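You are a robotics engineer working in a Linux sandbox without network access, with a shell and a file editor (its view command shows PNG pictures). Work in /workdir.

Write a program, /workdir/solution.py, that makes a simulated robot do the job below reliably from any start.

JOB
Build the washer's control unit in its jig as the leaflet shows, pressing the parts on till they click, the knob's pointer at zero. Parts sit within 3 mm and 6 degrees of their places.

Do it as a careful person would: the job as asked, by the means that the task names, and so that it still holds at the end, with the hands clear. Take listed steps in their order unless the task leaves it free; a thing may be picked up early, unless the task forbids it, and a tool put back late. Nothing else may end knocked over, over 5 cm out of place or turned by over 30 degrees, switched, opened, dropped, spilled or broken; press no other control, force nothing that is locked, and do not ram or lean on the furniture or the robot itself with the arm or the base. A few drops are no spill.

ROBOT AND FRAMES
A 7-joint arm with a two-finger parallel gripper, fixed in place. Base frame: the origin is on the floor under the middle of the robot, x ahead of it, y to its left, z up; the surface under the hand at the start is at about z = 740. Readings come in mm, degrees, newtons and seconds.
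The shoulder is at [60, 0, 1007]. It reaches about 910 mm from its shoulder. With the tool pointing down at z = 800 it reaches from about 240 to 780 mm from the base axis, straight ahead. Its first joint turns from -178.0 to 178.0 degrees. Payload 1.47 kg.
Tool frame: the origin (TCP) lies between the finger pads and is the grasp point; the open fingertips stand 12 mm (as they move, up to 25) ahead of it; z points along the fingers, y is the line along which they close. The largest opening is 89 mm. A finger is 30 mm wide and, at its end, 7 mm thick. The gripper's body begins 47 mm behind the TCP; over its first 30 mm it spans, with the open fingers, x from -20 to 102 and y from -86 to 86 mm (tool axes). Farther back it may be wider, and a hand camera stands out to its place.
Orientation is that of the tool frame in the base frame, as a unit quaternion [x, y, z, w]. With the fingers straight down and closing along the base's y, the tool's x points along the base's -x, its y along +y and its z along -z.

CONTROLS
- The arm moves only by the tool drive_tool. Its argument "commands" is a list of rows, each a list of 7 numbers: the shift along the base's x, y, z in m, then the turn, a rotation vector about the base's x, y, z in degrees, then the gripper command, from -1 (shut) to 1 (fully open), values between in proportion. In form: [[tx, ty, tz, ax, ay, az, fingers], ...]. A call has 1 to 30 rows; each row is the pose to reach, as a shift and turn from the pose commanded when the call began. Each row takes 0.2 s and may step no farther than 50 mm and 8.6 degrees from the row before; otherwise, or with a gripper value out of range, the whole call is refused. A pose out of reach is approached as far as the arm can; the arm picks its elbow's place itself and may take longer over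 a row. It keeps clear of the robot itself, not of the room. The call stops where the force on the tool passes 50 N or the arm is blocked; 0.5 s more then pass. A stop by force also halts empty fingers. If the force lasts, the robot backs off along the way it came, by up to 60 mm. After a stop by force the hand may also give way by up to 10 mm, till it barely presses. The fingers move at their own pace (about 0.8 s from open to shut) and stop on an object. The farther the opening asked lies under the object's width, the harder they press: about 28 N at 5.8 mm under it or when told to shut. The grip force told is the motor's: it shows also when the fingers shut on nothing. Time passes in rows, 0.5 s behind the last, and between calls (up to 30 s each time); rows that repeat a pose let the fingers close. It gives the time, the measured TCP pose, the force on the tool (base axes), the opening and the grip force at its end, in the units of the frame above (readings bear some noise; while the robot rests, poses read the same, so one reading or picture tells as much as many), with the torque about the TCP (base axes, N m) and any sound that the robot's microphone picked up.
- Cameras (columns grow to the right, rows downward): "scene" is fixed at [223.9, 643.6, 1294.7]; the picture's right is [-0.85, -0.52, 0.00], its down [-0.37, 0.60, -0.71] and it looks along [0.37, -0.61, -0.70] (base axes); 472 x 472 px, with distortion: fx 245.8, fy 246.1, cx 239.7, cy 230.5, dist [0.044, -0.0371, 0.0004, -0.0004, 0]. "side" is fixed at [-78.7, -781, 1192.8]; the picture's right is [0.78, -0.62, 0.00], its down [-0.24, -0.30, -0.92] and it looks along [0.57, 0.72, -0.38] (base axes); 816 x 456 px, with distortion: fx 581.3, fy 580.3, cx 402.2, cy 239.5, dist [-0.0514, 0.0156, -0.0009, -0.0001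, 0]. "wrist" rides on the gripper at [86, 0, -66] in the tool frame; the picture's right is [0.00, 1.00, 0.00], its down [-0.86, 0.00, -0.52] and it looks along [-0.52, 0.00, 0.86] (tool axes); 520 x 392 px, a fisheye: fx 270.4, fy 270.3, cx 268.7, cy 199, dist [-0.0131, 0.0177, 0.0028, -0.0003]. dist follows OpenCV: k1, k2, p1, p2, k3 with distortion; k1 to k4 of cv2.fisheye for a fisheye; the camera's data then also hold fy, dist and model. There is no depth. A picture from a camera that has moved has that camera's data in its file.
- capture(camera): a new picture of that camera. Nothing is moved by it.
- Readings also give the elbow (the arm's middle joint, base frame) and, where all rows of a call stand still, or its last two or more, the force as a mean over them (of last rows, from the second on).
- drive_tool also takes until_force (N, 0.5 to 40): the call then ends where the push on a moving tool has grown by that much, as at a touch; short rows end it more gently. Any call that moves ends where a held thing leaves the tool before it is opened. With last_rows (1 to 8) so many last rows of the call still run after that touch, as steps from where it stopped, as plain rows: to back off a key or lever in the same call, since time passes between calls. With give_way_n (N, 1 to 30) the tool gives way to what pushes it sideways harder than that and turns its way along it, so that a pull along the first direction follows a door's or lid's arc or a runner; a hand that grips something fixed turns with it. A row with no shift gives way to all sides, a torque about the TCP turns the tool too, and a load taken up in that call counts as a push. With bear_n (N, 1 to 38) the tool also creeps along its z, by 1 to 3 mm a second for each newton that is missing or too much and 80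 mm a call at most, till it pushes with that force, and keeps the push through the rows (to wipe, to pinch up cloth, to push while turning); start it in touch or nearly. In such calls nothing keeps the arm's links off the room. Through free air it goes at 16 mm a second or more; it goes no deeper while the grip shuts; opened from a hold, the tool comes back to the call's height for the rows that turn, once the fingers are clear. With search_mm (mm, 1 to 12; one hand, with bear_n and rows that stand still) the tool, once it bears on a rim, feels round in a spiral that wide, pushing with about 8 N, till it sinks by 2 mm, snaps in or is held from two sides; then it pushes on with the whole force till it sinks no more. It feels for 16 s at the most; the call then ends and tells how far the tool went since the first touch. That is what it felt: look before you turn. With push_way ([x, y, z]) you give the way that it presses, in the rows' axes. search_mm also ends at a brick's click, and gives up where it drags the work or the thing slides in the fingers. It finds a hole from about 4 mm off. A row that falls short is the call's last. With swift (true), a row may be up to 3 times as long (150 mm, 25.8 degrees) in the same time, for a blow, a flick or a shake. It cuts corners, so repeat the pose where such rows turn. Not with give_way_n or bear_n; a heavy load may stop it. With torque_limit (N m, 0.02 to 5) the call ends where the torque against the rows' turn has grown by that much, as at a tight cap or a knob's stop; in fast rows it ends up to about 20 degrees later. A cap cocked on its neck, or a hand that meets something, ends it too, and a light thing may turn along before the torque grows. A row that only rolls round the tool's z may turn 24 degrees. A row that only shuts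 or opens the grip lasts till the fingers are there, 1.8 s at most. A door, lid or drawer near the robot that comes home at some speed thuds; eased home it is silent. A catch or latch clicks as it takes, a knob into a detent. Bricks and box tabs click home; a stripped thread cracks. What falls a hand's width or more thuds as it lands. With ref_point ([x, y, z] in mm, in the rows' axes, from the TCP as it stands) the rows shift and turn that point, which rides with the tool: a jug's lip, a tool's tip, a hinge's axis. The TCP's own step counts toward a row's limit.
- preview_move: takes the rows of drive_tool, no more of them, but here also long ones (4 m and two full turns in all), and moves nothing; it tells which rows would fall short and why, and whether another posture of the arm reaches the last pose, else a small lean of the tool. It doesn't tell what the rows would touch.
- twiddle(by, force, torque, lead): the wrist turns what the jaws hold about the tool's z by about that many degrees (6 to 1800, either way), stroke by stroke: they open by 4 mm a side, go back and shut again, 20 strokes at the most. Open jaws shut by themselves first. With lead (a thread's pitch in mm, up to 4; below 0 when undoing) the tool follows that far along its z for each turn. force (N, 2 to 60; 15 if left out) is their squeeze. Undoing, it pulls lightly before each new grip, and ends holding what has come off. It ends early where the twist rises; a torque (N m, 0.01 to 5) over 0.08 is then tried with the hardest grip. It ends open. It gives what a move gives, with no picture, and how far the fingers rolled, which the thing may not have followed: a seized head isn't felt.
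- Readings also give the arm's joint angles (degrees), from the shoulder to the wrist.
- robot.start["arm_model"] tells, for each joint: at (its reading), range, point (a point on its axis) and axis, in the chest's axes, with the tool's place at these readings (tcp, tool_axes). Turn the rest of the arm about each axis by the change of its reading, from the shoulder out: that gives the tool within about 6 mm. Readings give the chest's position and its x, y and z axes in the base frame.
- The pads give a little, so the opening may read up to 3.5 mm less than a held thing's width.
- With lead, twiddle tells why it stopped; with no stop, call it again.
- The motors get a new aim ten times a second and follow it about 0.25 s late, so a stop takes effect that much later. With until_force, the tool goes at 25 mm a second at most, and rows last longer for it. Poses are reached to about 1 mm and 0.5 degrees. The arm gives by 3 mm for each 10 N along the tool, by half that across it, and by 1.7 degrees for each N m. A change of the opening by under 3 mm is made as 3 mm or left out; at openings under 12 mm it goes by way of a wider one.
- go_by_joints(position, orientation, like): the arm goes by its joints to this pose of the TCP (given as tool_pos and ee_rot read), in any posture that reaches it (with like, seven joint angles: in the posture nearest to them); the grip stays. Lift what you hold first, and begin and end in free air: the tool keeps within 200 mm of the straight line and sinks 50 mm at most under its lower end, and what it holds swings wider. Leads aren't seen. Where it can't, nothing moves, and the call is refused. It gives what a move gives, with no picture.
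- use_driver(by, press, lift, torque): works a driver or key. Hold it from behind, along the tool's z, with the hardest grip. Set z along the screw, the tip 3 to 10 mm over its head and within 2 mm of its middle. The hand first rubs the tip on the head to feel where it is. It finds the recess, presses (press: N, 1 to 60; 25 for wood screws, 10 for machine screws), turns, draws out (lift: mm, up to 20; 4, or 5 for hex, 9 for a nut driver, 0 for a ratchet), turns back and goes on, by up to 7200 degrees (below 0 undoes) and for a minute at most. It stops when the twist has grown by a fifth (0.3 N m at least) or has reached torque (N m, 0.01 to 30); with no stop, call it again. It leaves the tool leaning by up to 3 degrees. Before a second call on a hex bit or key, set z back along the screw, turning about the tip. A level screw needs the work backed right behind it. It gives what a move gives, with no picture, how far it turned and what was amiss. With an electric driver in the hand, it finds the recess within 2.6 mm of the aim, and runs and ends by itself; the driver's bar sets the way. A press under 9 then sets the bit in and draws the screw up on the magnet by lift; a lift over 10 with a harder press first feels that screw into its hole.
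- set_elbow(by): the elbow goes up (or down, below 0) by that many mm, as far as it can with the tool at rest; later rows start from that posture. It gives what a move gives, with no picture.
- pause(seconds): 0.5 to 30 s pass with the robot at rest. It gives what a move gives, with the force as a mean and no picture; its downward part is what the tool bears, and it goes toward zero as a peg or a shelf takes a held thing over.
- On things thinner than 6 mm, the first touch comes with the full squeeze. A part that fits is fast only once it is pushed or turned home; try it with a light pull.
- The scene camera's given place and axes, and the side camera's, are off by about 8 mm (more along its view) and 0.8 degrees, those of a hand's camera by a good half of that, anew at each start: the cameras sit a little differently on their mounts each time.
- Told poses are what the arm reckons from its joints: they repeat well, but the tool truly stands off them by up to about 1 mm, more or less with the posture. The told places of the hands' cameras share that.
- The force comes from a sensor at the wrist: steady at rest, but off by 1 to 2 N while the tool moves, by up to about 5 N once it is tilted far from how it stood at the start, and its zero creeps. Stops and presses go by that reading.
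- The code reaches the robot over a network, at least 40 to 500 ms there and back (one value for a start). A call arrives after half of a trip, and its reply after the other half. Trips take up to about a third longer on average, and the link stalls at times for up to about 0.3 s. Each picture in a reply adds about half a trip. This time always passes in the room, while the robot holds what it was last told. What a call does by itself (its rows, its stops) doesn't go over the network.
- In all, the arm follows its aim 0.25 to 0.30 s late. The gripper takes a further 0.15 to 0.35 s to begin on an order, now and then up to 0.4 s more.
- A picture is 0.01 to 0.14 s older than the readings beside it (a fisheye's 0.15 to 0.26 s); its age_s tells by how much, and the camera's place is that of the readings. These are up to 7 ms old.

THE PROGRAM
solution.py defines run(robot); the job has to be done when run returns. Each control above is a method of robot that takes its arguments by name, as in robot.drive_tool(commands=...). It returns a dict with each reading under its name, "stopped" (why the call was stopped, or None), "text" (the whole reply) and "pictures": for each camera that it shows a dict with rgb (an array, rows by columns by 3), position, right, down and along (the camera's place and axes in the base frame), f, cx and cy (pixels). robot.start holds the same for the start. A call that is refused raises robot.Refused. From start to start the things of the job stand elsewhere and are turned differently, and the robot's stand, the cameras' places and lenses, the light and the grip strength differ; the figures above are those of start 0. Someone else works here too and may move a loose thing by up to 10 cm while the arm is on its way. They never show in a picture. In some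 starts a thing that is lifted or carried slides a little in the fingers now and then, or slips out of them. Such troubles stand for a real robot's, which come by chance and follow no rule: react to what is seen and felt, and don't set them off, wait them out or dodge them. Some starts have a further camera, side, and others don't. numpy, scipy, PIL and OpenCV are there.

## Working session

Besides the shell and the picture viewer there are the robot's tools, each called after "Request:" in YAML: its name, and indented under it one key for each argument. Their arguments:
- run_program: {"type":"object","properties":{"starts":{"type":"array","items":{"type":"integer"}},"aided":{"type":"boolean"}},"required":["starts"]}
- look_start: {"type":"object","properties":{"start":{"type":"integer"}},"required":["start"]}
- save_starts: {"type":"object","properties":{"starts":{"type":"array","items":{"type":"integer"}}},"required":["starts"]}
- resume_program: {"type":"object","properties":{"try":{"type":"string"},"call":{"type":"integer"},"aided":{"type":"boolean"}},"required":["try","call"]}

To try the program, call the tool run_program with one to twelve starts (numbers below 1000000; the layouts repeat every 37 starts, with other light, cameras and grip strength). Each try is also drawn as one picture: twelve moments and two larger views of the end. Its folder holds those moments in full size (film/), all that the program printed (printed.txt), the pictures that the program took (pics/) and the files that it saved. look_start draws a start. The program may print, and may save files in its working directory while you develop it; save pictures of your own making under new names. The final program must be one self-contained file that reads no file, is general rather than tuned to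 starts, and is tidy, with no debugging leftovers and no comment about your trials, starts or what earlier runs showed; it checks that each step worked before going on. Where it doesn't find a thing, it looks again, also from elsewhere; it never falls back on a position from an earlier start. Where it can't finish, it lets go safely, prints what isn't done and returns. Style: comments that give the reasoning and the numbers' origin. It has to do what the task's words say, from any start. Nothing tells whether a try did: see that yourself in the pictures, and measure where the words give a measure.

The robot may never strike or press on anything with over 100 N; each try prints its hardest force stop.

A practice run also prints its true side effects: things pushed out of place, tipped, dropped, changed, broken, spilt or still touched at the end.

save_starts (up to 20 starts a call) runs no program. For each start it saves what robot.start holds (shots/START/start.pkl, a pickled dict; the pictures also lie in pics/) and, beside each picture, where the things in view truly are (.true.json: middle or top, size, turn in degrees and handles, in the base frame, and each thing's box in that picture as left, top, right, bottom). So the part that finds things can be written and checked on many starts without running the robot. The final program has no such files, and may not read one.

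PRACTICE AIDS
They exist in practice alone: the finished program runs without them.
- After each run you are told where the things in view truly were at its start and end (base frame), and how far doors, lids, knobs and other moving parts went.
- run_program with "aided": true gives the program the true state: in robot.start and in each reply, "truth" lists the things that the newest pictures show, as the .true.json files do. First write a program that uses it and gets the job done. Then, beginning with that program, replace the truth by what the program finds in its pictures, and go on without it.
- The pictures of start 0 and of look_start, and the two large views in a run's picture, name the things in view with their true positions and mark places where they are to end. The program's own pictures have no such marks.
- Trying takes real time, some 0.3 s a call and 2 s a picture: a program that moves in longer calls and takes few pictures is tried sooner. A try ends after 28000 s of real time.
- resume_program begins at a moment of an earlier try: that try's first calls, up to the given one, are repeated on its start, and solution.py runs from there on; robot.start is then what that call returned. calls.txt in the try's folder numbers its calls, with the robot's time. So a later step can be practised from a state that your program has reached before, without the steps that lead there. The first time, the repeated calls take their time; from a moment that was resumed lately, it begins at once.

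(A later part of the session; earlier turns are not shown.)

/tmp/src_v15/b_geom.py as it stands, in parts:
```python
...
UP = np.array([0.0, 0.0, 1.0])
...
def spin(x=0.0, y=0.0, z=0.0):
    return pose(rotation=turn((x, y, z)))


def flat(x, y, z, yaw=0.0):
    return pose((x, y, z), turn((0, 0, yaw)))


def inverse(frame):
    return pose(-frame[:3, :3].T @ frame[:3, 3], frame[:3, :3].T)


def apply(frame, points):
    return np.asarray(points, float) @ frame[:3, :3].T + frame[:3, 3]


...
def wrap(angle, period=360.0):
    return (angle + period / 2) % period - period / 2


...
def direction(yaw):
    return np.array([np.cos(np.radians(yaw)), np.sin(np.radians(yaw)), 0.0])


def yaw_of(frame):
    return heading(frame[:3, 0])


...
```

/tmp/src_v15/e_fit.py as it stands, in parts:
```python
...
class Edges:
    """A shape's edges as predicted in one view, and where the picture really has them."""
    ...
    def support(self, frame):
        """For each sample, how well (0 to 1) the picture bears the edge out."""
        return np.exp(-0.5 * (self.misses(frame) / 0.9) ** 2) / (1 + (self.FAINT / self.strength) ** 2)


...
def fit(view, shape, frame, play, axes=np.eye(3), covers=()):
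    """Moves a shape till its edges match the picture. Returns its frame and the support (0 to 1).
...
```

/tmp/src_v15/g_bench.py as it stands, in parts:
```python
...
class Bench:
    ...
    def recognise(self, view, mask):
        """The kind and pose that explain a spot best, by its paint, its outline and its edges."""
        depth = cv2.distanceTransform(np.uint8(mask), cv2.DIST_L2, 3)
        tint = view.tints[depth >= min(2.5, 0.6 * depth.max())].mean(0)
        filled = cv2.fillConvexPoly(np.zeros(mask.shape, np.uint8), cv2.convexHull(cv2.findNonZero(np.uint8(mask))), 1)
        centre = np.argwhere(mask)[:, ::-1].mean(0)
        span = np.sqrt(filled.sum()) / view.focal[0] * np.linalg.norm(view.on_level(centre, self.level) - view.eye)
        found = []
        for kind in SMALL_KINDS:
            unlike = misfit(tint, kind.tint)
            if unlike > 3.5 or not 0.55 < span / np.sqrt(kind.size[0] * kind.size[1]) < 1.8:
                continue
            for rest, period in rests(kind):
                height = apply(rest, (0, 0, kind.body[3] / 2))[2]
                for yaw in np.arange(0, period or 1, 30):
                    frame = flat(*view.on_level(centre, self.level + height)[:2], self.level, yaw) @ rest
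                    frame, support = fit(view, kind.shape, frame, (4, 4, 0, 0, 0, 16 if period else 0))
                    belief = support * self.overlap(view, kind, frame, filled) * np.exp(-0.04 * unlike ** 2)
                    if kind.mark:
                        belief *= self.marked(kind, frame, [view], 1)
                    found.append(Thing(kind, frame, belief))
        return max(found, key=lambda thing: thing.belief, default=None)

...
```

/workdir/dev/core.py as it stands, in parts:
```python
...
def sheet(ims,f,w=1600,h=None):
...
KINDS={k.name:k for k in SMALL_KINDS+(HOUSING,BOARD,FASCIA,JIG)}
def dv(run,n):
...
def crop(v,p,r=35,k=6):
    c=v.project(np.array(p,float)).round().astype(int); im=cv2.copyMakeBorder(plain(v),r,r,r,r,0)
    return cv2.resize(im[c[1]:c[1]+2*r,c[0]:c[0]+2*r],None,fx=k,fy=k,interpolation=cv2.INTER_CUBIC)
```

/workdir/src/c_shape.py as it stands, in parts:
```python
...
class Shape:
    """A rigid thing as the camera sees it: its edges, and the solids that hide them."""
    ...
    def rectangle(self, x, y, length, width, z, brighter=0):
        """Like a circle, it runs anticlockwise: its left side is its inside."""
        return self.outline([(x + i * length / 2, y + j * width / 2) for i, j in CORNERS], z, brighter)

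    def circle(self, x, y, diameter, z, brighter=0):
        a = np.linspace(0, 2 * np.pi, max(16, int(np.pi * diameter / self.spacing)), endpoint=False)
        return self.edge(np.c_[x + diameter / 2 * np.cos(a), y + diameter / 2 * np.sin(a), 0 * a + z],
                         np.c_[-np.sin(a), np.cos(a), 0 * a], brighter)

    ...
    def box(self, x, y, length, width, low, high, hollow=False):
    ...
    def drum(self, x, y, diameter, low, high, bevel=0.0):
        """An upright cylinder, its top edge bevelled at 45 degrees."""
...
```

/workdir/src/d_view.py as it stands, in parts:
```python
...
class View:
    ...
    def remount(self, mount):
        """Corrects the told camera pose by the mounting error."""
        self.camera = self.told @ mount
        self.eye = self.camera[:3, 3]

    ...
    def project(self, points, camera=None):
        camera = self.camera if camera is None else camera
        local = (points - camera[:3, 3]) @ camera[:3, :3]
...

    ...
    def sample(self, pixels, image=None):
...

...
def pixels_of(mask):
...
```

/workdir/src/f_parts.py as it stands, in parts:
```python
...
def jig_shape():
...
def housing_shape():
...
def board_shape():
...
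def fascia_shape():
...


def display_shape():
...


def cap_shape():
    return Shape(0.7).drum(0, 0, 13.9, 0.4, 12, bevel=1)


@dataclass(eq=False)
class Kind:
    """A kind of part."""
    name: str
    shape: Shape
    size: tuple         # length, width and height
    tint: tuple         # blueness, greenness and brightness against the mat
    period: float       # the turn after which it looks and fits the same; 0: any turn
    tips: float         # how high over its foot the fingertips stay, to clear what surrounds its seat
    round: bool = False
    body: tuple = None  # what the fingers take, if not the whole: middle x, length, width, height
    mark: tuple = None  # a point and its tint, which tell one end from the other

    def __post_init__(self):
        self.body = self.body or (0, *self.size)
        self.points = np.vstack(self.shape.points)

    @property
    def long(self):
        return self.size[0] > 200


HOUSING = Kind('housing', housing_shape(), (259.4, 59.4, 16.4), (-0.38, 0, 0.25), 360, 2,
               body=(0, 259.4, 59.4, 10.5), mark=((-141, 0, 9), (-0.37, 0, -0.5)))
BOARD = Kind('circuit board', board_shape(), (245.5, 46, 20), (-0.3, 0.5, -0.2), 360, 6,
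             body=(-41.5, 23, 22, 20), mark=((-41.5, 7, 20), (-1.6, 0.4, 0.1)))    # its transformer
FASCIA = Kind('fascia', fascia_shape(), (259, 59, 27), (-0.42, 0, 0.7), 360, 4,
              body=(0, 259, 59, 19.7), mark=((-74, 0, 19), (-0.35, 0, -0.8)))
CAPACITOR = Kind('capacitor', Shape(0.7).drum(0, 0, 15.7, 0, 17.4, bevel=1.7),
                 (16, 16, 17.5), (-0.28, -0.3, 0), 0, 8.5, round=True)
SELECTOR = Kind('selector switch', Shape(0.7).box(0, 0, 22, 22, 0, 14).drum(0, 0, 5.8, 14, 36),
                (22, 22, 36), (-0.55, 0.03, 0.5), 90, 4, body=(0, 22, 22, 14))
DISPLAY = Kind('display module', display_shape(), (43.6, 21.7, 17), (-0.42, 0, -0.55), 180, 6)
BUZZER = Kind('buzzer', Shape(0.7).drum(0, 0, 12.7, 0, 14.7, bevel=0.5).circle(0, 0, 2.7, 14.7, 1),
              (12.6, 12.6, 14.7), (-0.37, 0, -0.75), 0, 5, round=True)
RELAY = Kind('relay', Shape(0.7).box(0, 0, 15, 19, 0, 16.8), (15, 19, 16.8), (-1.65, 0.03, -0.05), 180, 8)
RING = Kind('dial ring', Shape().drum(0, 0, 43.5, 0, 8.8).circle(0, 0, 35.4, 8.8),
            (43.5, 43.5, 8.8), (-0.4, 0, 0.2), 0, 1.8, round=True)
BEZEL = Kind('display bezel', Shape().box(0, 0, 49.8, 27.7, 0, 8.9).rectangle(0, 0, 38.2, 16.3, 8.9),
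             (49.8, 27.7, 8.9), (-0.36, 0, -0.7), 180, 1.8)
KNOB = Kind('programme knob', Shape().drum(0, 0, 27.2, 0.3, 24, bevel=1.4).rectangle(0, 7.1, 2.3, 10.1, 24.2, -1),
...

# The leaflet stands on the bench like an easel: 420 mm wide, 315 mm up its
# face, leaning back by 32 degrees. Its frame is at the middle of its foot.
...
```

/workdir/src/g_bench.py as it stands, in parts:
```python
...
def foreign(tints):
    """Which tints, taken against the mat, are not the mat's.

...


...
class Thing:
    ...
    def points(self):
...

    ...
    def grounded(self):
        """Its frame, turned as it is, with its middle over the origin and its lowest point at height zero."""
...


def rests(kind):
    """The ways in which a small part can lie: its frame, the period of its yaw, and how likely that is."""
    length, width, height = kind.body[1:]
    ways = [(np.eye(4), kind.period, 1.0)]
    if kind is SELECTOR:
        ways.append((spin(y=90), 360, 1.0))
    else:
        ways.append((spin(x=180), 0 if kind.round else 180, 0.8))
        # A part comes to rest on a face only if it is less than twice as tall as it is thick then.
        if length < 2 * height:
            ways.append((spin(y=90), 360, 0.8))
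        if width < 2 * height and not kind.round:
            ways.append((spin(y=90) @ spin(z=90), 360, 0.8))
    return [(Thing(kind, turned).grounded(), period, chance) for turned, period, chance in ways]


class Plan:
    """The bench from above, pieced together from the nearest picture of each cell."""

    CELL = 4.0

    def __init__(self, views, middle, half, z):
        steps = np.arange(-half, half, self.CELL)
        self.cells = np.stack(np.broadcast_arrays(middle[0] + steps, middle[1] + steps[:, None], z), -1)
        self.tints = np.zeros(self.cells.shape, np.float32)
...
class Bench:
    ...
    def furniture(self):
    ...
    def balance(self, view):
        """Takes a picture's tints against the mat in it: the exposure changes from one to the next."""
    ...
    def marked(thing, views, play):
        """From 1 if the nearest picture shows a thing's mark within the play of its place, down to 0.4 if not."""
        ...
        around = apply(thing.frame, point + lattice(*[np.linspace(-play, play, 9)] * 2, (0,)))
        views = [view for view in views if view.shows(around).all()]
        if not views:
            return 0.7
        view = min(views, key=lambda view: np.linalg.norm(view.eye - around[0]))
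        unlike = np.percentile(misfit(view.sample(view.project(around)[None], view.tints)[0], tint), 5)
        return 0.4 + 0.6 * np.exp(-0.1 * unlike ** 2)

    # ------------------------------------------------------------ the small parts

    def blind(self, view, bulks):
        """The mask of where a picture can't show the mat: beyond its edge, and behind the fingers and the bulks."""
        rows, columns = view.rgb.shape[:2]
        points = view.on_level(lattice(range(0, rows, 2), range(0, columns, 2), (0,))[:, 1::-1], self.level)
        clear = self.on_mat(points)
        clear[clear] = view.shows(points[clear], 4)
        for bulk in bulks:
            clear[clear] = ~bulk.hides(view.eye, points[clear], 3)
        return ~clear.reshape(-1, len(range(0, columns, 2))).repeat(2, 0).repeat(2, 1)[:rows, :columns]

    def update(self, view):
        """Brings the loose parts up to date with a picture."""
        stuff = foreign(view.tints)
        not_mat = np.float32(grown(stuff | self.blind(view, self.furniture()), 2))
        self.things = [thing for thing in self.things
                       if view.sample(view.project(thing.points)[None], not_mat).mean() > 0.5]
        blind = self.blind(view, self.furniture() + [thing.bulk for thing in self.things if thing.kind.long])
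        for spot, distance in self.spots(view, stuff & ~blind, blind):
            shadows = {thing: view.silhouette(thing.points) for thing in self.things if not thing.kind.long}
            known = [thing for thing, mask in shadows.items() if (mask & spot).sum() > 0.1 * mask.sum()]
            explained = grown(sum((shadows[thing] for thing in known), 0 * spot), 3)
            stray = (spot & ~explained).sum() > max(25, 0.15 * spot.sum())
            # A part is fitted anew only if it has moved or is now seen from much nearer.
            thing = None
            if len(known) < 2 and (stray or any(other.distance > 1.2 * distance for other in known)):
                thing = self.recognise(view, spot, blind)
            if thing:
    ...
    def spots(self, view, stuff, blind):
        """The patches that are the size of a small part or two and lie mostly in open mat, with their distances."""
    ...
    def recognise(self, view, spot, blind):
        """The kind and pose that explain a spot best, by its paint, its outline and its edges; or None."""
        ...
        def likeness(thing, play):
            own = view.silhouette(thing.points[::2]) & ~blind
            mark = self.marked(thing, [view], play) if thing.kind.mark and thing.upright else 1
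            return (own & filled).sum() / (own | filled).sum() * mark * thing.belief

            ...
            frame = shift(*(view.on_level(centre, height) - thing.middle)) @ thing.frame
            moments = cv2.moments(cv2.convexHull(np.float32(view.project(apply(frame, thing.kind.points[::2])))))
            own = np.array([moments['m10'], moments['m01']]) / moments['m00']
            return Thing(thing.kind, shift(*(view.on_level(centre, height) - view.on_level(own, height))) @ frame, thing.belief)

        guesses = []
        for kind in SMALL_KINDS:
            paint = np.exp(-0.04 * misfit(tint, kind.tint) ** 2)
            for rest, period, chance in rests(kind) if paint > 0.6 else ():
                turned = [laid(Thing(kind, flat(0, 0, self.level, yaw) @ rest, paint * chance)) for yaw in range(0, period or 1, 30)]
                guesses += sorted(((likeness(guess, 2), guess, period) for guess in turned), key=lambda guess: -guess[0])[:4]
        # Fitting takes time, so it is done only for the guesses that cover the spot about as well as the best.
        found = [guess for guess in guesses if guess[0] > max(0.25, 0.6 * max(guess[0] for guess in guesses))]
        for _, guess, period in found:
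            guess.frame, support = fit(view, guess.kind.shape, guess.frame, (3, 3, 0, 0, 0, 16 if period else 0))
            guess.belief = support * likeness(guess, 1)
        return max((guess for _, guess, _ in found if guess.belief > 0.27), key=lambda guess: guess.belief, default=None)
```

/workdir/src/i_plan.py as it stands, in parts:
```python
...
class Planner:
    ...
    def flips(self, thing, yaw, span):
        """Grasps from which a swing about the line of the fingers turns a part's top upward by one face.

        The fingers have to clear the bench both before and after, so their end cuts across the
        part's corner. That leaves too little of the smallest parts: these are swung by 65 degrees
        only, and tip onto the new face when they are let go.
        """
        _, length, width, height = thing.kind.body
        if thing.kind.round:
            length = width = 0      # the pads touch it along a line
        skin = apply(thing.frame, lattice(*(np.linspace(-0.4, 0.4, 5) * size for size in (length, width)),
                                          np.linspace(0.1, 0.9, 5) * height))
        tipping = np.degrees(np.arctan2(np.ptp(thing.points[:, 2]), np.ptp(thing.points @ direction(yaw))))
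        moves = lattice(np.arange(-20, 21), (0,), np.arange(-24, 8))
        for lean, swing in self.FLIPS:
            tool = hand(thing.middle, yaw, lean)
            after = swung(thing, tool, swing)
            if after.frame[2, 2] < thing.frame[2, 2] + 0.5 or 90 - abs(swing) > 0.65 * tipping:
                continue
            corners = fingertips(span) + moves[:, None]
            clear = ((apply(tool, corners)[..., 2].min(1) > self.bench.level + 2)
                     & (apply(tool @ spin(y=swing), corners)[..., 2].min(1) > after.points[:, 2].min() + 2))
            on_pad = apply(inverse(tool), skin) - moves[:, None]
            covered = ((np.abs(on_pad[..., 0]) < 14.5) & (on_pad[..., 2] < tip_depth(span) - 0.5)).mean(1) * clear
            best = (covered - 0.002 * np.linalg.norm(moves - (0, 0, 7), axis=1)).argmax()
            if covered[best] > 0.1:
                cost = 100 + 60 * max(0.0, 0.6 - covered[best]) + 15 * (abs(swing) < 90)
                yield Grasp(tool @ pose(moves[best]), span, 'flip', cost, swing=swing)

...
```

View /tmp/a.png

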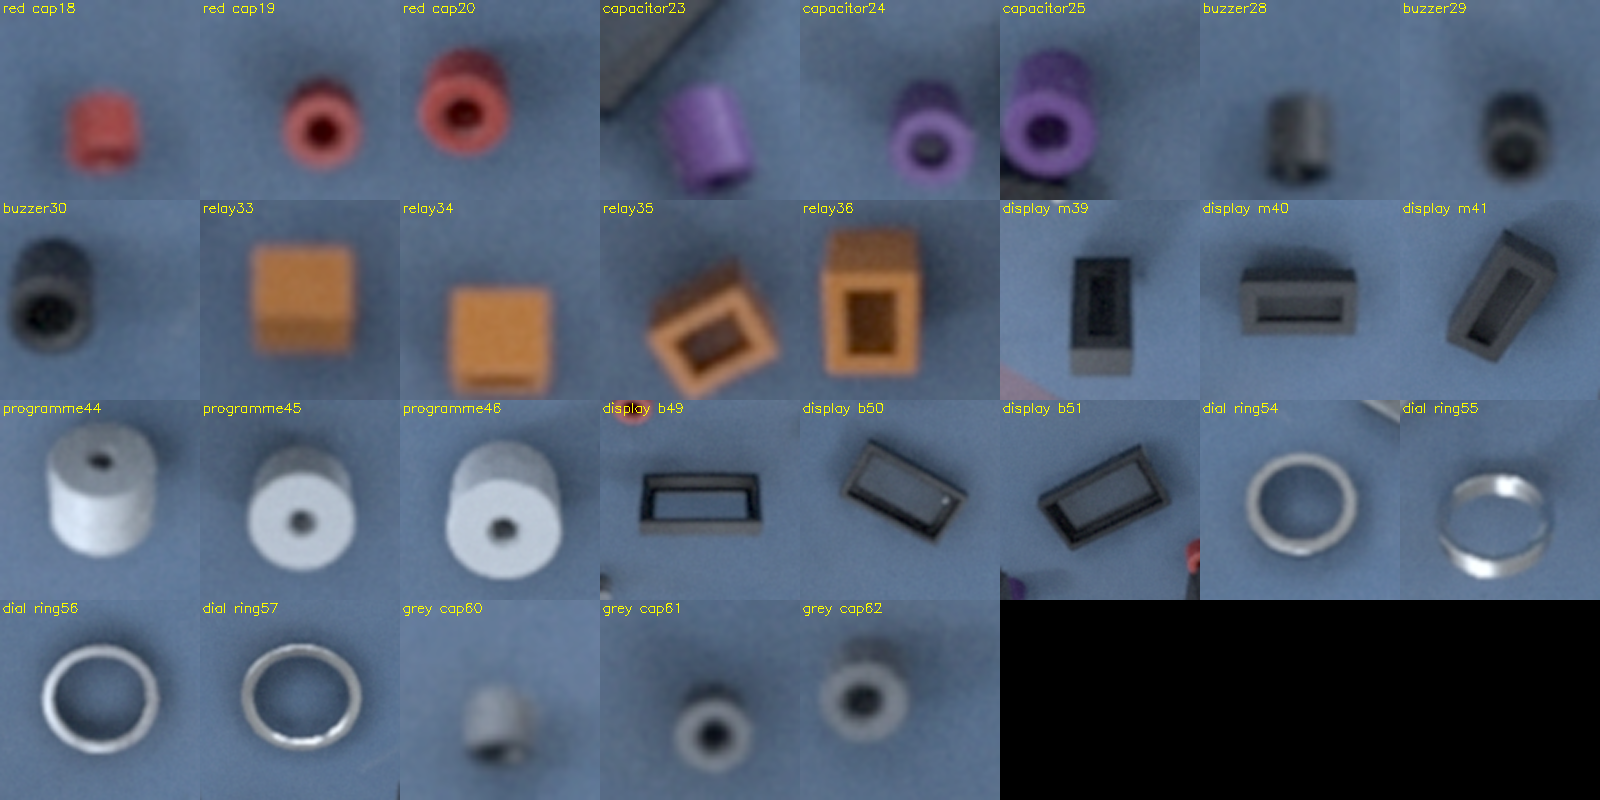

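```bash
cd /workdir && cat > dev/t1.py <<'E'
from core import *
import re
D={}
for run in ('016_start4','016_start1'):
    for l in open(f'/workdir/runs/{run}/log.txt'):
        m=re.search(r' v(\d+) VIEW ([a-z ]+) \[(.*?)\]',l)
        if not m: continue
        p=np.array(m.group(3).split(),float); v=dv(run,int(m.group(1))); k=KINDS[m.group(2)]
        best=max((fit(v,k.shape,flat(*p[:2],v.d['level'],yaw)@Thing(k,spin(x=180)).grounded(),(10,10,0,0,0,0 if k.round else 8)) for yaw in range(0,1 if k.round else 180,15)),key=lambda a:a[1])
        D.setdefault(k.name.split()[-1],[]).append((v,best[0],k,best[1]))
def sup(L,sh): return np.mean([(lambda e:e.support(fr).mean())(Edges(v,sh,fr,2)) for v,fr,k,s in L])
for n,L in D.items():
    k=L[0][2]; z=k.points[:,2].min()
    if k.round: R={d:sup(L,Shape(.5).circle(0,0,d,z,1)) for d in (np.arange(4,11,.25) if k is not RING else np.arange(32,40,.25))}
    else: R={(l,w):sup(L,Shape(.7).rectangle(0,0,l,w,z,1)) for l in np.arange(k.size[0]-13,k.size[0]-3,.5) for w in np.arange(k.size[1]-13,k.size[1]-3,.5)}
    print(n,np.array([l[3] for l in L]),[(np.round(a,2).tolist(),round(b,2)) for a,b in sorted(R.items(),key=lambda a:-a[1])[:3]])
ims=[crop(v,fr[:3,3],50,4) for v,fr,k,s in D['ring']+D['bezel'][:2]]
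for run,n in (('016_start4',53),('016_start4',54),('016_start1',50),('016_start4',48)):
    v=dv(run,n); t=[t for t in v.things if t.kind is (RING if n!=48 else BEZEL)][0]; ims.append(crop(v,t.middle,50,4))
sheet(ims,'/tmp/a.png',1600)
E
cd dev && python3 t1.py; tail -22 ../runs/016_start4/log.txt | cut -c1-150
```

```text
cap [0.85 0.83 0.8  0.74 0.33 0.48] [(5.5, np.float64(0.64)), (5.75, np.float64(0.63)), (5.25, np.float64(0.63))]
capacitor [0.79 0.7  0.84 0.73] [(7.25, np.float64(0.94)), (7.5, np.float64(0.93)), (7.0, np.float64(0.92))]
buzzer [0.48 0.38 0.57 0.78] [(7.75, np.float64(0.66)), (8.0, np.float64(0.65)), (7.5, np.float64(0.65))]
relay [0.75 0.89 0.73 0.94] [([8.0, 12.5], np.float64(0.95)), ([8.0, 12.0], np.float64(0.94)), ([8.5, 12.5], np.float64(0.92))]
module [0.84 0.64 0.82 0.67] [([32.1, 10.7], np.float64(0.85)), ([32.6, 10.7], np.float64(0.84)), ([32.1, 10.2], np.float64(0.84))]
knob [0.93 0.89 0.94 0.92] [(6.0, np.float64(0.87)), (5.75, np.float64(0.87)), (6.25, np.float64(0.86))]
bezel [0.52 0.62 0.52 0.61] [([44.3, 22.7], np.float64(0.64)), ([44.8, 22.7], np.float64(0.64)), ([44.3, 22.2], np.float64(0.64))]
ring [0.68 0.59] [(35.25, np.float64(0.85)), (35.0, np.float64(0.85)), (35.5, np.float64(0.83))]
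 795.8 c427 v54 laid [0.61 0.4  0.23] (-0.40 -0.50 1.00) 42.30
 804.7 c433 v55 flip <dial ring [235.5 474.9] 112 LYING b=1.00> 0.50 <flip yaw -68 lean -28/0> 90
 804.7 c434 v55 TRUTH (dial ring [-0.86  0.06  0.44] 90 (44.00 44.00 9.00))
 813.8 c439 v55 gripped 43.20 43.50 27.60 [-0.05  0.24  0.39]
 823.6 c443 v55 laid [-0.03 -0.63  5.  ] (-1.40 -0.30 0.10) 43.20
 832.6 c449 v56 VIEW dial ring [224.17 451.05 744.21]
 837.5 c452 v57 VIEW dial ring [224.17 451.05 744.21]
 837.5 c453 v57 TRUTH None
 837.5 c453 v57 ===== grey cap
 848.7 c460 v59 flip <grey cap [416.5 271.6] -63 LYING b=0.58> 0.73 <flip yaw -60 lean 62/0> -65
 848.7 c461 v59 TRUTH None
 859.7 c466 v59 gripped 14.00 14.10 28.00 [ 0.27 -0.13  0.09]
 867.5 c470 v59 laid [0.53 0.27 0.85] (-0.50 -0.60 0.50) 14.00
 875.5 c476 v60 flip <grey cap [425.2 258.4] -26 LYING b=1.00> 0.63 <flip yaw -26 lean 62/0> -65
 875.5 c477 v60 TRUTH None
 883.8 c482 v60 gripped 14.00 14.10 28.00 [-0.29 -0.03 -0.1 ]
 885.5 c483 v60 !! REFUSED it found no way there; nothing moved [427.45 240.13 889.81] [ 32.56  -1.69   0.   133.08   2.18  46.07 147.07] [  11.5   39
 927.6 c491 v60 laid [-0.26  0.17 -0.47] (0.10 -0.60 0.50) 14.00
 937.1 c497 v61 VIEW grey cap [433.07 251.64 745.41]
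 942.2 c500 v62 VIEW grey cap [433.07 251.64 745.41]
 942.2 c501 v62 TRUTH None
 942.2 c501 v62 END 853.64 46.12
```

View /tmp/a.png

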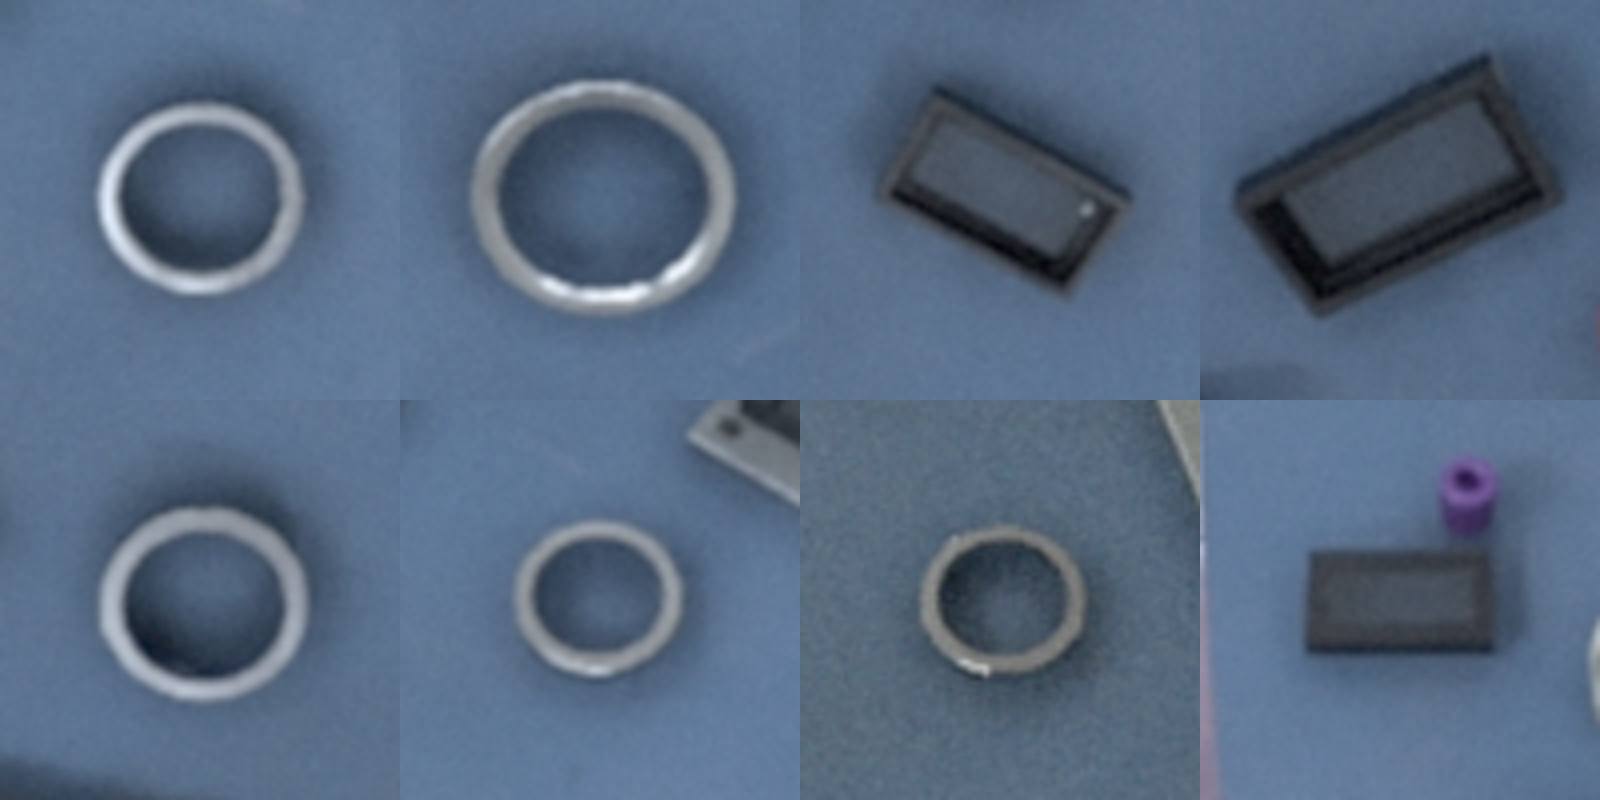

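```bash
cd /workdir && python3 - <<'E'
p='src/f_parts.py'; s=open(p).read()
a=s.index("@dataclass(eq=False)\nclass Kind"); b=s.index("# The leaflet stands")
s=s[:a]+'''@dataclass(eq=False)
class Kind:
    """A kind of part."""
    name: str
    shape: Shape
    size: tuple             # length, width and height
    tint: tuple             # blueness, greenness and brightness against the mat
    period: float           # the turn after which it looks and fits the same; 0: any turn
    tips: float             # how high over its foot the fingertips stay, to clear what surrounds its seat
    round: bool = False
    body: tuple = None      # what the fingers take, if not the whole: middle x, length, width, height
    mark: tuple = None      # a point and its tint, which tell one end from the other
    socket: tuple = None    # length and width of the hollow in its foot

    def __post_init__(self):
        self.body = self.body or (0, *self.size)
        self.points = np.vstack(self.shape.points)
        if self.socket and self.round:
            self.shape.circle(0, 0, self.socket[0], 0, 1)
        elif self.socket:
            self.shape.rectangle(0, 0, *self.socket, 0, 1)

    def loop(self, length, width, z):
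        """Points round the part's axis: on a circle if it is round, else on a rectangle."""
        rays = np.array([direction(yaw) for yaw in range(0, 360, 15)])
        if not self.round:
            rays /= np.abs(rays).max(1, keepdims=True)
        return rays * (length / 2, width / 2, 0) + z * UP


def cap(colour, tint):
    return Kind(f'{colour} cap', Shape(0.7).drum(0, 0, 13.9, 0.4, 12, bevel=1), (14.1, 14.1, 12), tint, 0, 2.5,
                round=True, socket=(5.7, 5.7))


JIG = Kind('jig', jig_shape(), (299.4, 114, 20), (-0.45, 0, 0.3), 360, 0,
           mark=((42, -49.7, 8), (-1.6, 0.4, 0.2)))     # its yellow label
HOUSING = Kind('housing', housing_shape(), (259.4, 59.4, 16.4), (-0.38, 0, 0.25), 360, 2,
               body=(0, 259.4, 59.4, 10.5), mark=((-141, 0, 9), (-0.37, 0, -0.5)))      # its tab
BOARD = Kind('circuit board', board_shape(), (245.5, 46, 20), (-0.3, 0.5, -0.2), 360, 6,
             body=(-41.5, 23, 22, 20), mark=((-41.5, 7, 20), (-1.6, 0.4, 0.1)))         # its transformer
FASCIA = Kind('fascia', fascia_shape(), (259, 59, 27), (-0.42, 0, 0.7), 360, 4,
              body=(0, 259, 59, 19.7), mark=((-74, 0, 19), (-0.35, 0, -0.8)))           # its hole for the shaft
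CAPACITOR = Kind('capacitor', Shape(0.7).drum(0, 0, 15.7, 0, 17.4, bevel=1.7),
                 (16, 16, 17.5), (-0.28, -0.3, 0), 0, 8.5, round=True, socket=(7.4, 7.4))
SELECTOR = Kind('selector switch', Shape(0.7).box(0, 0, 22, 22, 0, 14).drum(0, 0, 5.8, 14, 36),
                (22, 22, 36), (-0.55, 0.03, 0.5), 90, 4, body=(0, 22, 22, 14))
DISPLAY = Kind('display module', display_shape(), (43.6, 21.7, 17), (-0.42, 0, -0.55), 180, 6, socket=(32.3, 10.5))
BUZZER = Kind('buzzer', Shape(0.7).drum(0, 0, 12.7, 0, 14.7, bevel=0.5).circle(0, 0, 2.7, 14.7, 1),
              (12.6, 12.6, 14.7), (-0.37, 0, -0.75), 0, 5, round=True, socket=(7.7, 7.7))
RELAY = Kind('relay', Shape(0.7).box(0, 0, 15, 19, 0, 16.8), (15, 19, 16.8), (-1.65, 0.03, -0.05), 180, 8,
             socket=(8.2, 12.3))
RING = Kind('dial ring', Shape().drum(0, 0, 43.5, 0, 8.8).circle(0, 0, 35.4, 8.8),
            (43.5, 43.5, 8.8), (-0.4, 0, 0.2), 0, 1.8, round=True)
BEZEL = Kind('display bezel', Shape().box(0, 0, 49.8, 27.7, 0, 8.9).rectangle(0, 0, 38.2, 16.3, 8.9),
             (49.8, 27.7, 8.9), (-0.36, 0, -0.7), 180, 1.8, socket=(44.4, 22.5))
KNOB = Kind('programme knob', Shape().drum(0, 0, 27.2, 0.3, 24, bevel=1.4).rectangle(0, 7.1, 2.3, 10.1, 24.2, -1),
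            (27.2, 27.2, 24), (-0.42, 0, 0.7), 360, 11, round=True,
            mark=((0, 8, 24), (-1.0, -0.25, 0.2)), socket=(6, 6))                       # its pointer
RED_CAP = cap('red', (-1.35, -0.45, -0.25))
GREY_CAP = cap('grey', (-0.37, 0, 0.12))
GREEN_CAP = cap('green', (-0.1, 0.6, -0.25))

'''+s[b:]
s=s.replace('''def cap_shape():
    return Shape(0.7).drum(0, 0, 13.9, 0.4, 12, bevel=1)


''','')
open(p,'w').write(s)
E
cat > dev/t_data.py <<'E'
"""Collects spots with their true kind and tilt."""
from core import *
NAME={'unit housing':HOUSING,'purple capacitor':CAPACITOR,'red button cap':RED_CAP,'grey button cap':GREY_CAP,**KINDS}
out=[]
for run in sorted(sum((glob.glob(f'/workdir/runs/{a}') for a in sys.argv[1:]),[])):
    run=run.split('/')[-1]; ref=dv(run,16)
    for f in sorted(glob.glob(f'/workdir/runs/{run}/v*.pkl')):
        n=int(f[-7:-4])
        if 11<=n<16: continue
        v=dv(run,n); T=v.d['truth']; T=T['things'] if isinstance(T,dict) else T
        if not T or v.held: continue
        b=v.bench
        if n<11: b=ref.bench; v.remount(ref.d['mount']); b.balance(v)
        blind=b.blind(v,b.furniture()+[t.bulk for t in b.things if t.kind.long])
        for spot,d in b.spots(v,foreign(v.tints)&~blind,blind):
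            px=pixels_of(spot).mean(0); near=[t for t in T if spot[tuple(np.clip(v.project(np.array(t['centre'])).round().astype(int)[::-1],0,(391,519)))] or np.linalg.norm(v.project(np.array(t['centre']))-px)<6]
            if len(near)==1 and not NAME[near[0]['name']].long and near[0]['centre'][2]<754:
                t=near[0]; k=NAME[t['name']]; tilt=t['tilt']
                if tilt==0 and (n%3 or (d>300 and n>11)) : continue
                out.append((run,n,k.name,tilt,np.array(t['centre']),t['yaw'],np.packbits(spot),np.packbits(blind),d))
pickle.dump(out,open('/tmp/spots.pkl','wb'))
import collections; print(sorted(collections.Counter((o[2],round(o[3]/90)) for o in out).items()))
E
cd dev && time python3 t_data.py '014*' '015*' '016*'
```

```text
Traceback (most recent call last):
  File "/workdir/dev/t_data.py", line 2, in <module>
    from core import *
  File "/workdir/dev/core.py", line 2, in <module>
    for _f in sorted(glob.glob('/workdir/src/[a-y]_*.py')): exec(compile(open(_f).read(),_f,'exec'))
                                                            ~~~~^^^^^^^^^^^^^^^^^^^^^^^^^^^^^^^^^^^^
  File "/workdir/src/f_parts.py", line 133, in <module>
    SMALL_KINDS = tuple(dict.fromkeys(step[0] for step in STEPS if not step[0].long))
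                        ~~~~~~~~~~~~~^^^^^^^^^^^^^^^^^^^^^^^^^^^^^^^^^^^^^^^^^^^^^^^
  File "/workdir/src/f_parts.py", line 133, in <genexpr>
    SMALL_KINDS = tuple(dict.fromkeys(step[0] for step in STEPS if not step[0].long))
                                                                       ^^^^^^^^^^^^
AttributeError: 'Kind' object has no attribute 'long'

real	0m0.402s
user	0m0.489s
sys	0m0.059s
```

```bash
cd /workdir && python3 - <<'E'
p='src/f_parts.py'; s=open(p).read()
s=s.replace("""        self.points = np.vstack(self.shape.points)
""","""        self.long = self.size[0] > 200
        self.points = np.vstack(self.shape.points)
""")
open(p,'w').write(s)
E
cd dev && time python3 t_data.py '014*' '015*' '016*'
cat > t1.py <<'E'
from core import *
D=pickle.load(open('/tmp/spots.pkl','rb')); R={}
def getv(run,n):
    v=dv(run,n)
    if n<11: ref=dv(run,16); v.remount(ref.d['mount']); v.bench=ref.bench; v.bench.balance(v)
    return v
for run,n,name,tilt,c,yaw,spot,blind,d in D:
    k=KINDS[name]
    if not k.socket or 10<tilt<170: continue
    v=getv(run,n); rest=Thing(k,spin(x=180*(tilt>90))).grounded()
    fr,s=fit(v,k.shape,flat(*c[:2],v.bench.level,yaw)@rest,(3,3,0,0,0,0))
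    z=0 if tilt>90 else k.size[2]
    g=lambda l,w:v.sample(v.project(apply(fr,k.loop(l,w,z)))[None],v.tints)[0,:,2]
    sl,sw=k.socket; inner=np.r_[g(.3*sl,.3*sw),g(sl-2,sw-2)]; rim=g((sl+k.size[0])/2,(sw+k.size[1])/2)
    R.setdefault((name.split()[-1],tilt>90,d>300),[]).append(np.median(rim)-np.percentile(inner,20))
for a in sorted(R): print(a,len(R[a]),np.percentile(R[a],[0,10,50,90,100]))
E
python3 t1.py
```

```text
[(('buzzer', 0), 32), (('buzzer', 1), 20), (('buzzer', 2), 15), (('capacitor', 0), 25), (('capacitor', 1), 1), (('capacitor', 2), 13), (('dial ring', 0), 22), (('display bezel', 0), 32), (('display bezel', 2), 2), (('display module', 0), 25), (('display module', 2), 9), (('grey cap', 0), 71), (('grey cap', 1), 5), (('programme knob', 0), 26), (('programme knob', 1), 1), (('programme knob', 2), 3), (('red cap', 0), 32), (('red cap', 1), 2), (('red cap', 2), 20), (('relay', 0), 85), (('relay', 1), 44), (('relay', 2), 16), (('selector switch', 1), 185)]
('bezel', False, np.False_) 18 [0.04 0.05 0.08 0.18 0.29]
('bezel', False, np.True_) 14 [-0.01  0.06  0.13  0.17  0.22]
('bezel', True, np.False_) 2 [0.55 0.56 0.62 0.68 0.7 ]
('buzzer', False, np.False_) 13 [-0.07 -0.06 -0.03  0.    0.08]
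('buzzer', False, np.True_) 19 [-0.07 -0.06 -0.02  0.08  0.17]
('buzzer', True, np.False_) 7 [1.08 1.09 1.45 1.71 1.97]
('buzzer', True, np.True_) 8 [0.46 0.49 0.88 1.33 1.42]
('cap', False, np.False_) 65 [-0.08 -0.05 -0.02  0.11  0.15]
('cap', False, np.True_) 38 [-0.07 -0.07 -0.04  0.1   0.12]
('cap', True, np.False_) 13 [0.83 1.46 1.94 2.12 2.28]
('cap', True, np.True_) 7 [0.18 0.2  0.77 1.01 1.04]
('capacitor', False, np.False_) 11 [-0.29 -0.29 -0.27 -0.15 -0.13]
('capacitor', False, np.True_) 14 [-0.29 -0.24 -0.14 -0.11 -0.1 ]
('capacitor', True, np.False_) 11 [1.19 1.27 1.52 1.9  1.98]
('capacitor', True, np.True_) 2 [1.   1.08 1.4  1.72 1.8 ]
('knob', False, np.False_) 15 [0.03 0.03 0.04 0.06 0.08]
('knob', False, np.True_) 11 [0.01 0.03 0.06 0.08 0.08]
('knob', True, np.False_) 3 [1.19 1.2  1.26 1.52 1.58]
('module', False, np.False_) 13 [-0.37 -0.35 -0.22 -0.16 -0.15]
('module', False, np.True_) 12 [-0.31 -0.3  -0.23 -0.1  -0.09]
('module', True, np.False_) 8 [0.42 0.48 0.57 1.09 1.1 ]
('module', True, np.True_) 1 [0.54 0.54 0.54 0.54 0.54]
('relay', False, np.False_) 46 [-0.06  0.02  0.05  0.08  0.12]
('relay', False, np.True_) 39 [-0.01  0.03  0.06  0.09  0.15]
('relay', True, np.False_) 10 [0.99 1.02 1.08 1.44 1.96]
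('relay', True, np.True_) 6 [0.36 0.38 0.81 0.96 1.01]
real	1m7.749s
user	1m57.755s
sys	0m1.601s
```

```bash
cd /workdir && python3 - <<'E'
p='src/g_bench.py'; s=open(p).read()
a=s.index("def rests(kind)"); b=s.index("class Plan")
s=s[:a]+'''def rests(kind):
    """The ways in which a small part can lie: its frame, and the period of its yaw."""
    ways = [(np.eye(4), kind.period)]
    if kind.socket:     # the selector can't stand on its shaft, and the ring is the same either way up
        ways.append((spin(x=180), 0 if kind.round else 180))
    if kind.round or kind.size[0] < 40:     # display and bezel are too slim to stay on end
        ways.append((spin(y=90), 360))
    if kind.size[0] != kind.size[1]:
        ways.append((spin(y=90) @ spin(z=90), 360))
    return [(Thing(kind, turned).grounded(), period) for turned, period in ways]


'''+s[b:]
s=s.replace('''    # ------------------------------------------------------------ the small parts
''','''    # ------------------------------------------------------------ the small parts

    @staticmethod
    def right_end(thing, view):
        """From 1 to 0.4, as the end that faces the camera has a socket only if it is the foot; 0.7 if none faces it.

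        A socket is darker than its rim by 0.4 to 2 in brightness, a top by 0.2 at most.
        """
        kind, eye = thing.kind, apply(inverse(thing.frame), view.eye)
        foot = eye[2] < 0

        def brightness(size):
            points = apply(thing.frame, kind.loop(*size, 0 if foot else kind.size[2]))
            return view.sample(view.project(points)[None], view.tints)[0, :, 2]

        socket = np.array(kind.socket)
        inside = np.r_[brightness(0.3 * socket), brightness(socket - 2)]
        darker = np.median(brightness((socket + kind.size[:2]) / 2)) - np.percentile(inside, 20)
        facing = np.clip(abs(eye[2]) / np.linalg.norm(eye) / 0.25 - 0.6, 0, 1)
        return 0.7 + 0.3 * facing * np.clip((darker - 0.3) / 0.1, -1, 1) * (1 if foot else -1)
''')
s=s.replace('''            mark = self.marked(thing, [view], play) if thing.kind.mark and thing.upright else 1
''','''            mark = self.marked(thing, [view], play) if thing.kind.mark and thing.upright else 1
''')
s=s.replace("for rest, period, chance in rests(kind)","for rest, period in rests(kind)").replace("paint * chance","paint")
s=s.replace('''            guess.belief = support * likeness(guess, 1)
''','''            guess.belief = support * likeness(guess, 1) * (self.right_end(guess, view) if guess.kind.socket else 1)
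''')
open(p,'w').write(s)
p='src/i_plan.py'; s=open(p).read()
s=s.replace('''        tipping = np.degrees(np.arctan2(np.ptp(thing.points[:, 2]), np.ptp(thing.points @ direction(yaw))))
''','''        new_base, new_height = np.ptp(thing.points[:, 2]), np.ptp(thing.points @ direction(yaw))
        tipping = np.degrees(np.arctan2(new_base, new_height))
        if new_height > 40 and not thing.kind.round:
            return
''')
open(p,'w').write(s)
E
cat > dev/t_rec.py <<'E'
from core import *
D=pickle.load(open('/tmp/spots.pkl','rb')); R={}; bad=[]; ims=[]
part=int(sys.argv[1]) if len(sys.argv)>1 else 0; parts=int(sys.argv[2]) if len(sys.argv)>2 else 1
refs={}
def getv(run,n):
    v=dv(run,n)
    if n<11:
        if run not in refs: refs[run]=dv(run,16)
        ref=refs[run]; v.remount(ref.d['mount']); v.bench=ref.bench; v.bench.balance(v)
    return v
t0=time.time()
for run,n,name,tilt,c,yaw,spot,blind,d in D[part::parts]:
    v=getv(run,n); un=lambda m:np.unpackbits(m)[:392*520].reshape(392,520)>0
    th=v.bench.recognise(v,un(spot),un(blind)); k=KINDS[name]
    ok=th and th.kind is k and (abs(np.degrees(np.arccos(np.clip(th.frame[2,2],-1,1)))-tilt)<30 or k is RING)
    if ok and tilt==0 and k.period and abs(wrap(yaw_of(th.frame)-yaw,k.period))>12: ok=False
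    R.setdefault((name.split()[-1],round(tilt/90),bool(d>300)),[]).append(th.belief if ok else 0)
    if not ok:
        print('BAD',run,n,name,tilt,int(d),'->',th and (th.kind.name,round(th.frame[2,2]),round(th.belief,2)))
        r=int(270*k.size[0]/d*.8)+8; im=cv2.resize(crop(v,c,r,1),(160,160),interpolation=cv2.INTER_CUBIC); cv2.putText(im,f'{run[4:]} {n}',(2,12),0,.45,(0,255,255)); ims.append(im)
print(' '.join(f'{a}:{np.min([x for x in R[a] if x] or [0]):.2f}/{np.median(R[a]):.2f}' for a in sorted(R)).replace("'",''),time.time()-t0)
if ims: sheet(ims,f'/tmp/bad{part}.png')
E
cd dev && (OMP_NUM_THREADS=1 python3 t_rec.py 0 2 > /tmp/o0 & OMP_NUM_THREADS=1 python3 t_rec.py 1 2 > /tmp/o1; wait; cat /tmp/o0 /tmp/o1; python3 -c "
import cv2,numpy as np
from core import sheet
sheet([cv2.imread(f'/tmp/bad{i}.png') for i in (0,1)],'/tmp/a.png',100)")
```

```text
BAD 015_start2 3 programme knob 0 442 -> ('programme knob', 0, np.float64(0.57))
BAD 015_start3 3 relay 0 387 -> ('relay', 0, np.float64(0.42))
BAD 015_start3 3 programme knob 0 436 -> ('programme knob', 0, np.float64(0.55))
BAD 015_start4 6 relay 0 450 -> ('relay', 0, np.float64(0.41))
BAD 015_start4 54 relay 0 229 -> ('relay', 0, np.float64(0.67))
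BAD 015_start5 3 buzzer 0 461 -> ('buzzer', 0, np.float64(0.51))
BAD 015_start6 3 relay 0 495 -> ('relay', 1, np.float64(0.53))
BAD 015_start9 0 programme knob 0 497 -> ('programme knob', 0, np.float64(0.61))
BAD 016_start1 31 red cap 90 470 -> ('red cap', 1, np.float64(0.53))
BAD 016_start1 36 relay 180 392 -> ('relay', 0, np.float64(0.49))
BAD 016_start4 18 red cap 90 285 -> ('red cap', 1, np.float64(0.46))
BAD 016_start4 28 red cap 180 438 -> ('red cap', 1, np.float64(0.39))
BAD 016_start4 33 buzzer 180 392 -> None
BAD 016_start4 33 relay 0 291 -> ('relay', 0, np.float64(0.43))
BAD 016_start4 36 relay 0 242 -> ('relay', 0, np.float64(0.63))
BAD 016_start4 45 display module 180 287 -> None
BAD 016_start4 48 buzzer 180 487 -> None
BAD 016_start4 48 relay 180 330 -> ('relay', 0, np.float64(0.51))
BAD 016_start4 49 display module 180 221 -> None
BAD 016_start5 69 grey cap 86 220 -> None
BAD 016_start5 69 buzzer 90 343 -> ('buzzer', -1, np.float64(0.28))
BAD 016_start5 71 buzzer 90 270 -> ('buzzer', 1, np.float64(0.32))
BAD 016_start5 73 buzzer 90 364 -> ('buzzer', 1, np.float64(0.52))
BAD 016_start5 76 selector switch 90 339 -> None
BAD 016_start8 26 relay 90 355 -> ('relay', 1, np.float64(0.55))
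BAD 016_start8 27 relay 90 331 -> ('relay', 1, np.float64(0.39))
BAD 016_start8 32 relay 90 452 -> ('relay', 1, np.float64(0.45))
BAD 016_start8 33 relay 90 411 -> ('relay', 1, np.float64(0.56))
BAD 016_start8 34 relay 90 413 -> ('relay', 1, np.float64(0.48))
BAD 016_start8 35 relay 90 402 -> ('relay', 1, np.float64(0.46))
BAD 016_start8 39 relay 90 425 -> ('relay', 1, np.float64(0.51))
BAD 016_start8 45 relay 90 473 -> ('relay', 1, np.float64(0.45))
BAD 016_start8 48 relay 90 441 -> ('relay', 1, np.float64(0.52))
BAD 016_start8 51 relay 90 472 -> ('relay', 1, np.float64(0.48))
BAD 016_start8 55 relay 90 360 -> ('relay', 1, np.float64(0.47))
(bezel, 0, False):0.46/0.59 (bezel, 0, True):0.64/0.69 (buzzer, 0, False):0.57/0.67 (buzzer, 0, True):0.47/0.54 (buzzer, 1, False):0.66/0.33 (buzzer, 1, True):0.41/0.49 (buzzer, 2, False):0.45/0.50 (buzzer, 2, True):0.00/0.00 (cap, 0, False):0.44/0.59 (cap, 0, True):0.41/0.57 (cap, 1, False):0.00/0.00 (cap, 1, True):0.47/0.24 (cap, 2, False):0.53/0.59 (cap, 2, True):0.52/0.52 (capacitor, 0, False):0.44/0.50 (capacitor, 0, True):0.55/0.61 (capacitor, 1, False):0.38/0.38 (capacitor, 2, False):0.51/0.59 (capacitor, 2, True):0.56/0.56 (knob, 0, False):0.57/0.64 (knob, 0, True):0.54/0.00 (knob, 1, False):0.63/0.63 (knob, 2, False):0.75/0.81 (module, 0, False):0.28/0.54 (module, 0, True):0.47/0.62 (module, 2, False):0.55/0.27 (module, 2, True):0.49/0.49 (relay, 0, False):0.49/0.60 (relay, 0, True):0.41/0.53 (relay, 1, False):0.41/0.43 (relay, 1, True):0.33/0.00 (relay, 2, False):0.55/0.57 (relay, 2, True):0.44/0.44 (ring, 0, False):0.50/0.62 (ring, 0, True):0.57/0.66 (switch, 1, False):0.29/0.61 (switch, 1, True):0.28/0.66 59.91331720352173
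BAD 014_start0 3 relay 0 375 -> ('relay', 0, np.float64(0.49))
BAD 014_start1 9 programme knob 0 431 -> ('programme knob', 0, np.float64(0.6))
BAD 015_start2 3 selector switch 90 446 -> ('grey cap', 0, np.float64(0.28))
BAD 015_start2 6 capacitor 0 330 -> ('grey cap', 1, np.float64(0.5))
BAD 015_start3 0 relay 0 498 -> ('relay', 1, np.float64(0.48))
BAD 015_start3 0 programme knob 0 507 -> ('programme knob', 0, np.float64(0.51))
BAD 015_start4 2 selector switch 90 360 -> ('selector switch', 1, np.float64(0.39))
BAD 015_start4 54 relay 0 244 -> ('relay', 0, np.float64(0.58))
BAD 015_start6 3 relay 0 368 -> ('relay', 0, np.float64(0.59))
BAD 015_start7 0 relay 0 466 -> ('relay', 0, np.float64(0.45))
BAD 015_start9 0 relay 0 349 -> ('relay', 0, np.float64(0.62))
BAD 016_start1 9 programme knob 0 433 -> ('programme knob', 0, np.float64(0.6))
BAD 016_start4 25 selector switch 90 225 -> ('selector switch', 1, np.float64(0.29))
BAD 016_start4 32 buzzer 180 395 -> None
BAD 016_start4 33 relay 0 285 -> ('relay', 0, np.float64(0.63))
BAD 016_start4 36 programme knob 0 267 -> ('selector switch', 0, np.float64(0.31))
BAD 016_start4 38 red cap 180 414 -> ('red cap', 1, np.float64(0.39))
BAD 016_start4 40 capacitor 180 279 -> None
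BAD 016_start4 42 selector switch 90 339 -> ('capacitor', 0, np.float64(0.32))
BAD 016_start4 47 buzzer 180 365 -> ('buzzer', 0, np.float64(0.38))
BAD 016_start4 49 buzzer 180 381 -> None
BAD 016_start5 63 buzzer 90 348 -> ('buzzer', 1, np.float64(0.52))
BAD 016_start5 73 grey cap 86 359 -> ('grey cap', 1, np.float64(0.46))
BAD 016_start5 78 grey cap 86 364 -> ('grey cap', 1, np.float64(0.38))
BAD 016_start8 30 relay 90 351 -> ('relay', 1, np.float64(0.44))
BAD 016_start8 33 relay 90 322 -> ('relay', 1, np.float64(0.39))
BAD 016_start8 37 relay 90 447 -> ('relay', 1, np.float64(0.45))
BAD 016_start8 42 relay 90 385 -> ('relay', 1, np.float64(0.47))
BAD 016_start8 43 relay 90 515 -> ('relay', 1, np.float64(0.45))
BAD 016_start8 45 relay 90 364 -> ('relay', 1, np.float64(0.45))
BAD 016_start8 46 relay 90 436 -> ('relay', 1, np.float64(0.53))
BAD 016_start8 49 relay 90 324 -> ('relay', 1, np.float64(0.4))
BAD 016_start8 51 relay 90 364 -> ('relay', 1, np.float64(0.42))
BAD 016_start8 52 relay 90 435 -> ('relay', 1, np.float64(0.49))
BAD 016_start8 53 relay 90 235 -> ('relay', 1, np.float64(0.51))
BAD 016_start8 54 relay 90 415 -> ('relay', 1, np.float64(0.46))
(bezel, 0, False):0.60/0.64 (bezel, 0, True):0.37/0.70 (bezel, 2, False):0.50/0.52 (buzzer, 0, False):0.56/0.68 (buzzer, 0, True):0.50/0.59 (buzzer, 1, False):0.43/0.50 (buzzer, 1, True):0.38/0.62 (buzzer, 2, False):0.41/0.48 (buzzer, 2, True):0.29/0.15 (cap, 0, False):0.46/0.58 (cap, 0, True):0.42/0.56 (cap, 1, False):0.55/0.55 (cap, 1, True):0.00/0.00 (cap, 2, False):0.50/0.51 (cap, 2, True):0.46/0.46 (capacitor, 0, False):0.49/0.53 (capacitor, 0, True):0.53/0.62 (capacitor, 2, False):0.44/0.49 (capacitor, 2, True):0.47/0.47 (knob, 0, False):0.50/0.57 (knob, 0, True):0.52/0.26 (module, 0, False):0.47/0.61 (module, 0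, True):0.48/0.53 (module, 2, False):0.48/0.55 (relay, 0, False):0.48/0.60 (relay, 0, True):0.42/0.52 (relay, 1, False):0.41/0.21 (relay, 1, True):0.28/0.00 (relay, 2, False):0.51/0.56 (relay, 2, True):0.54/0.54 (ring, 0, False):0.51/0.58 (ring, 0, True):0.61/0.66 (switch, 1, False):0.46/0.65 (switch, 1, True):0.45/0.67 59.73223042488098
```

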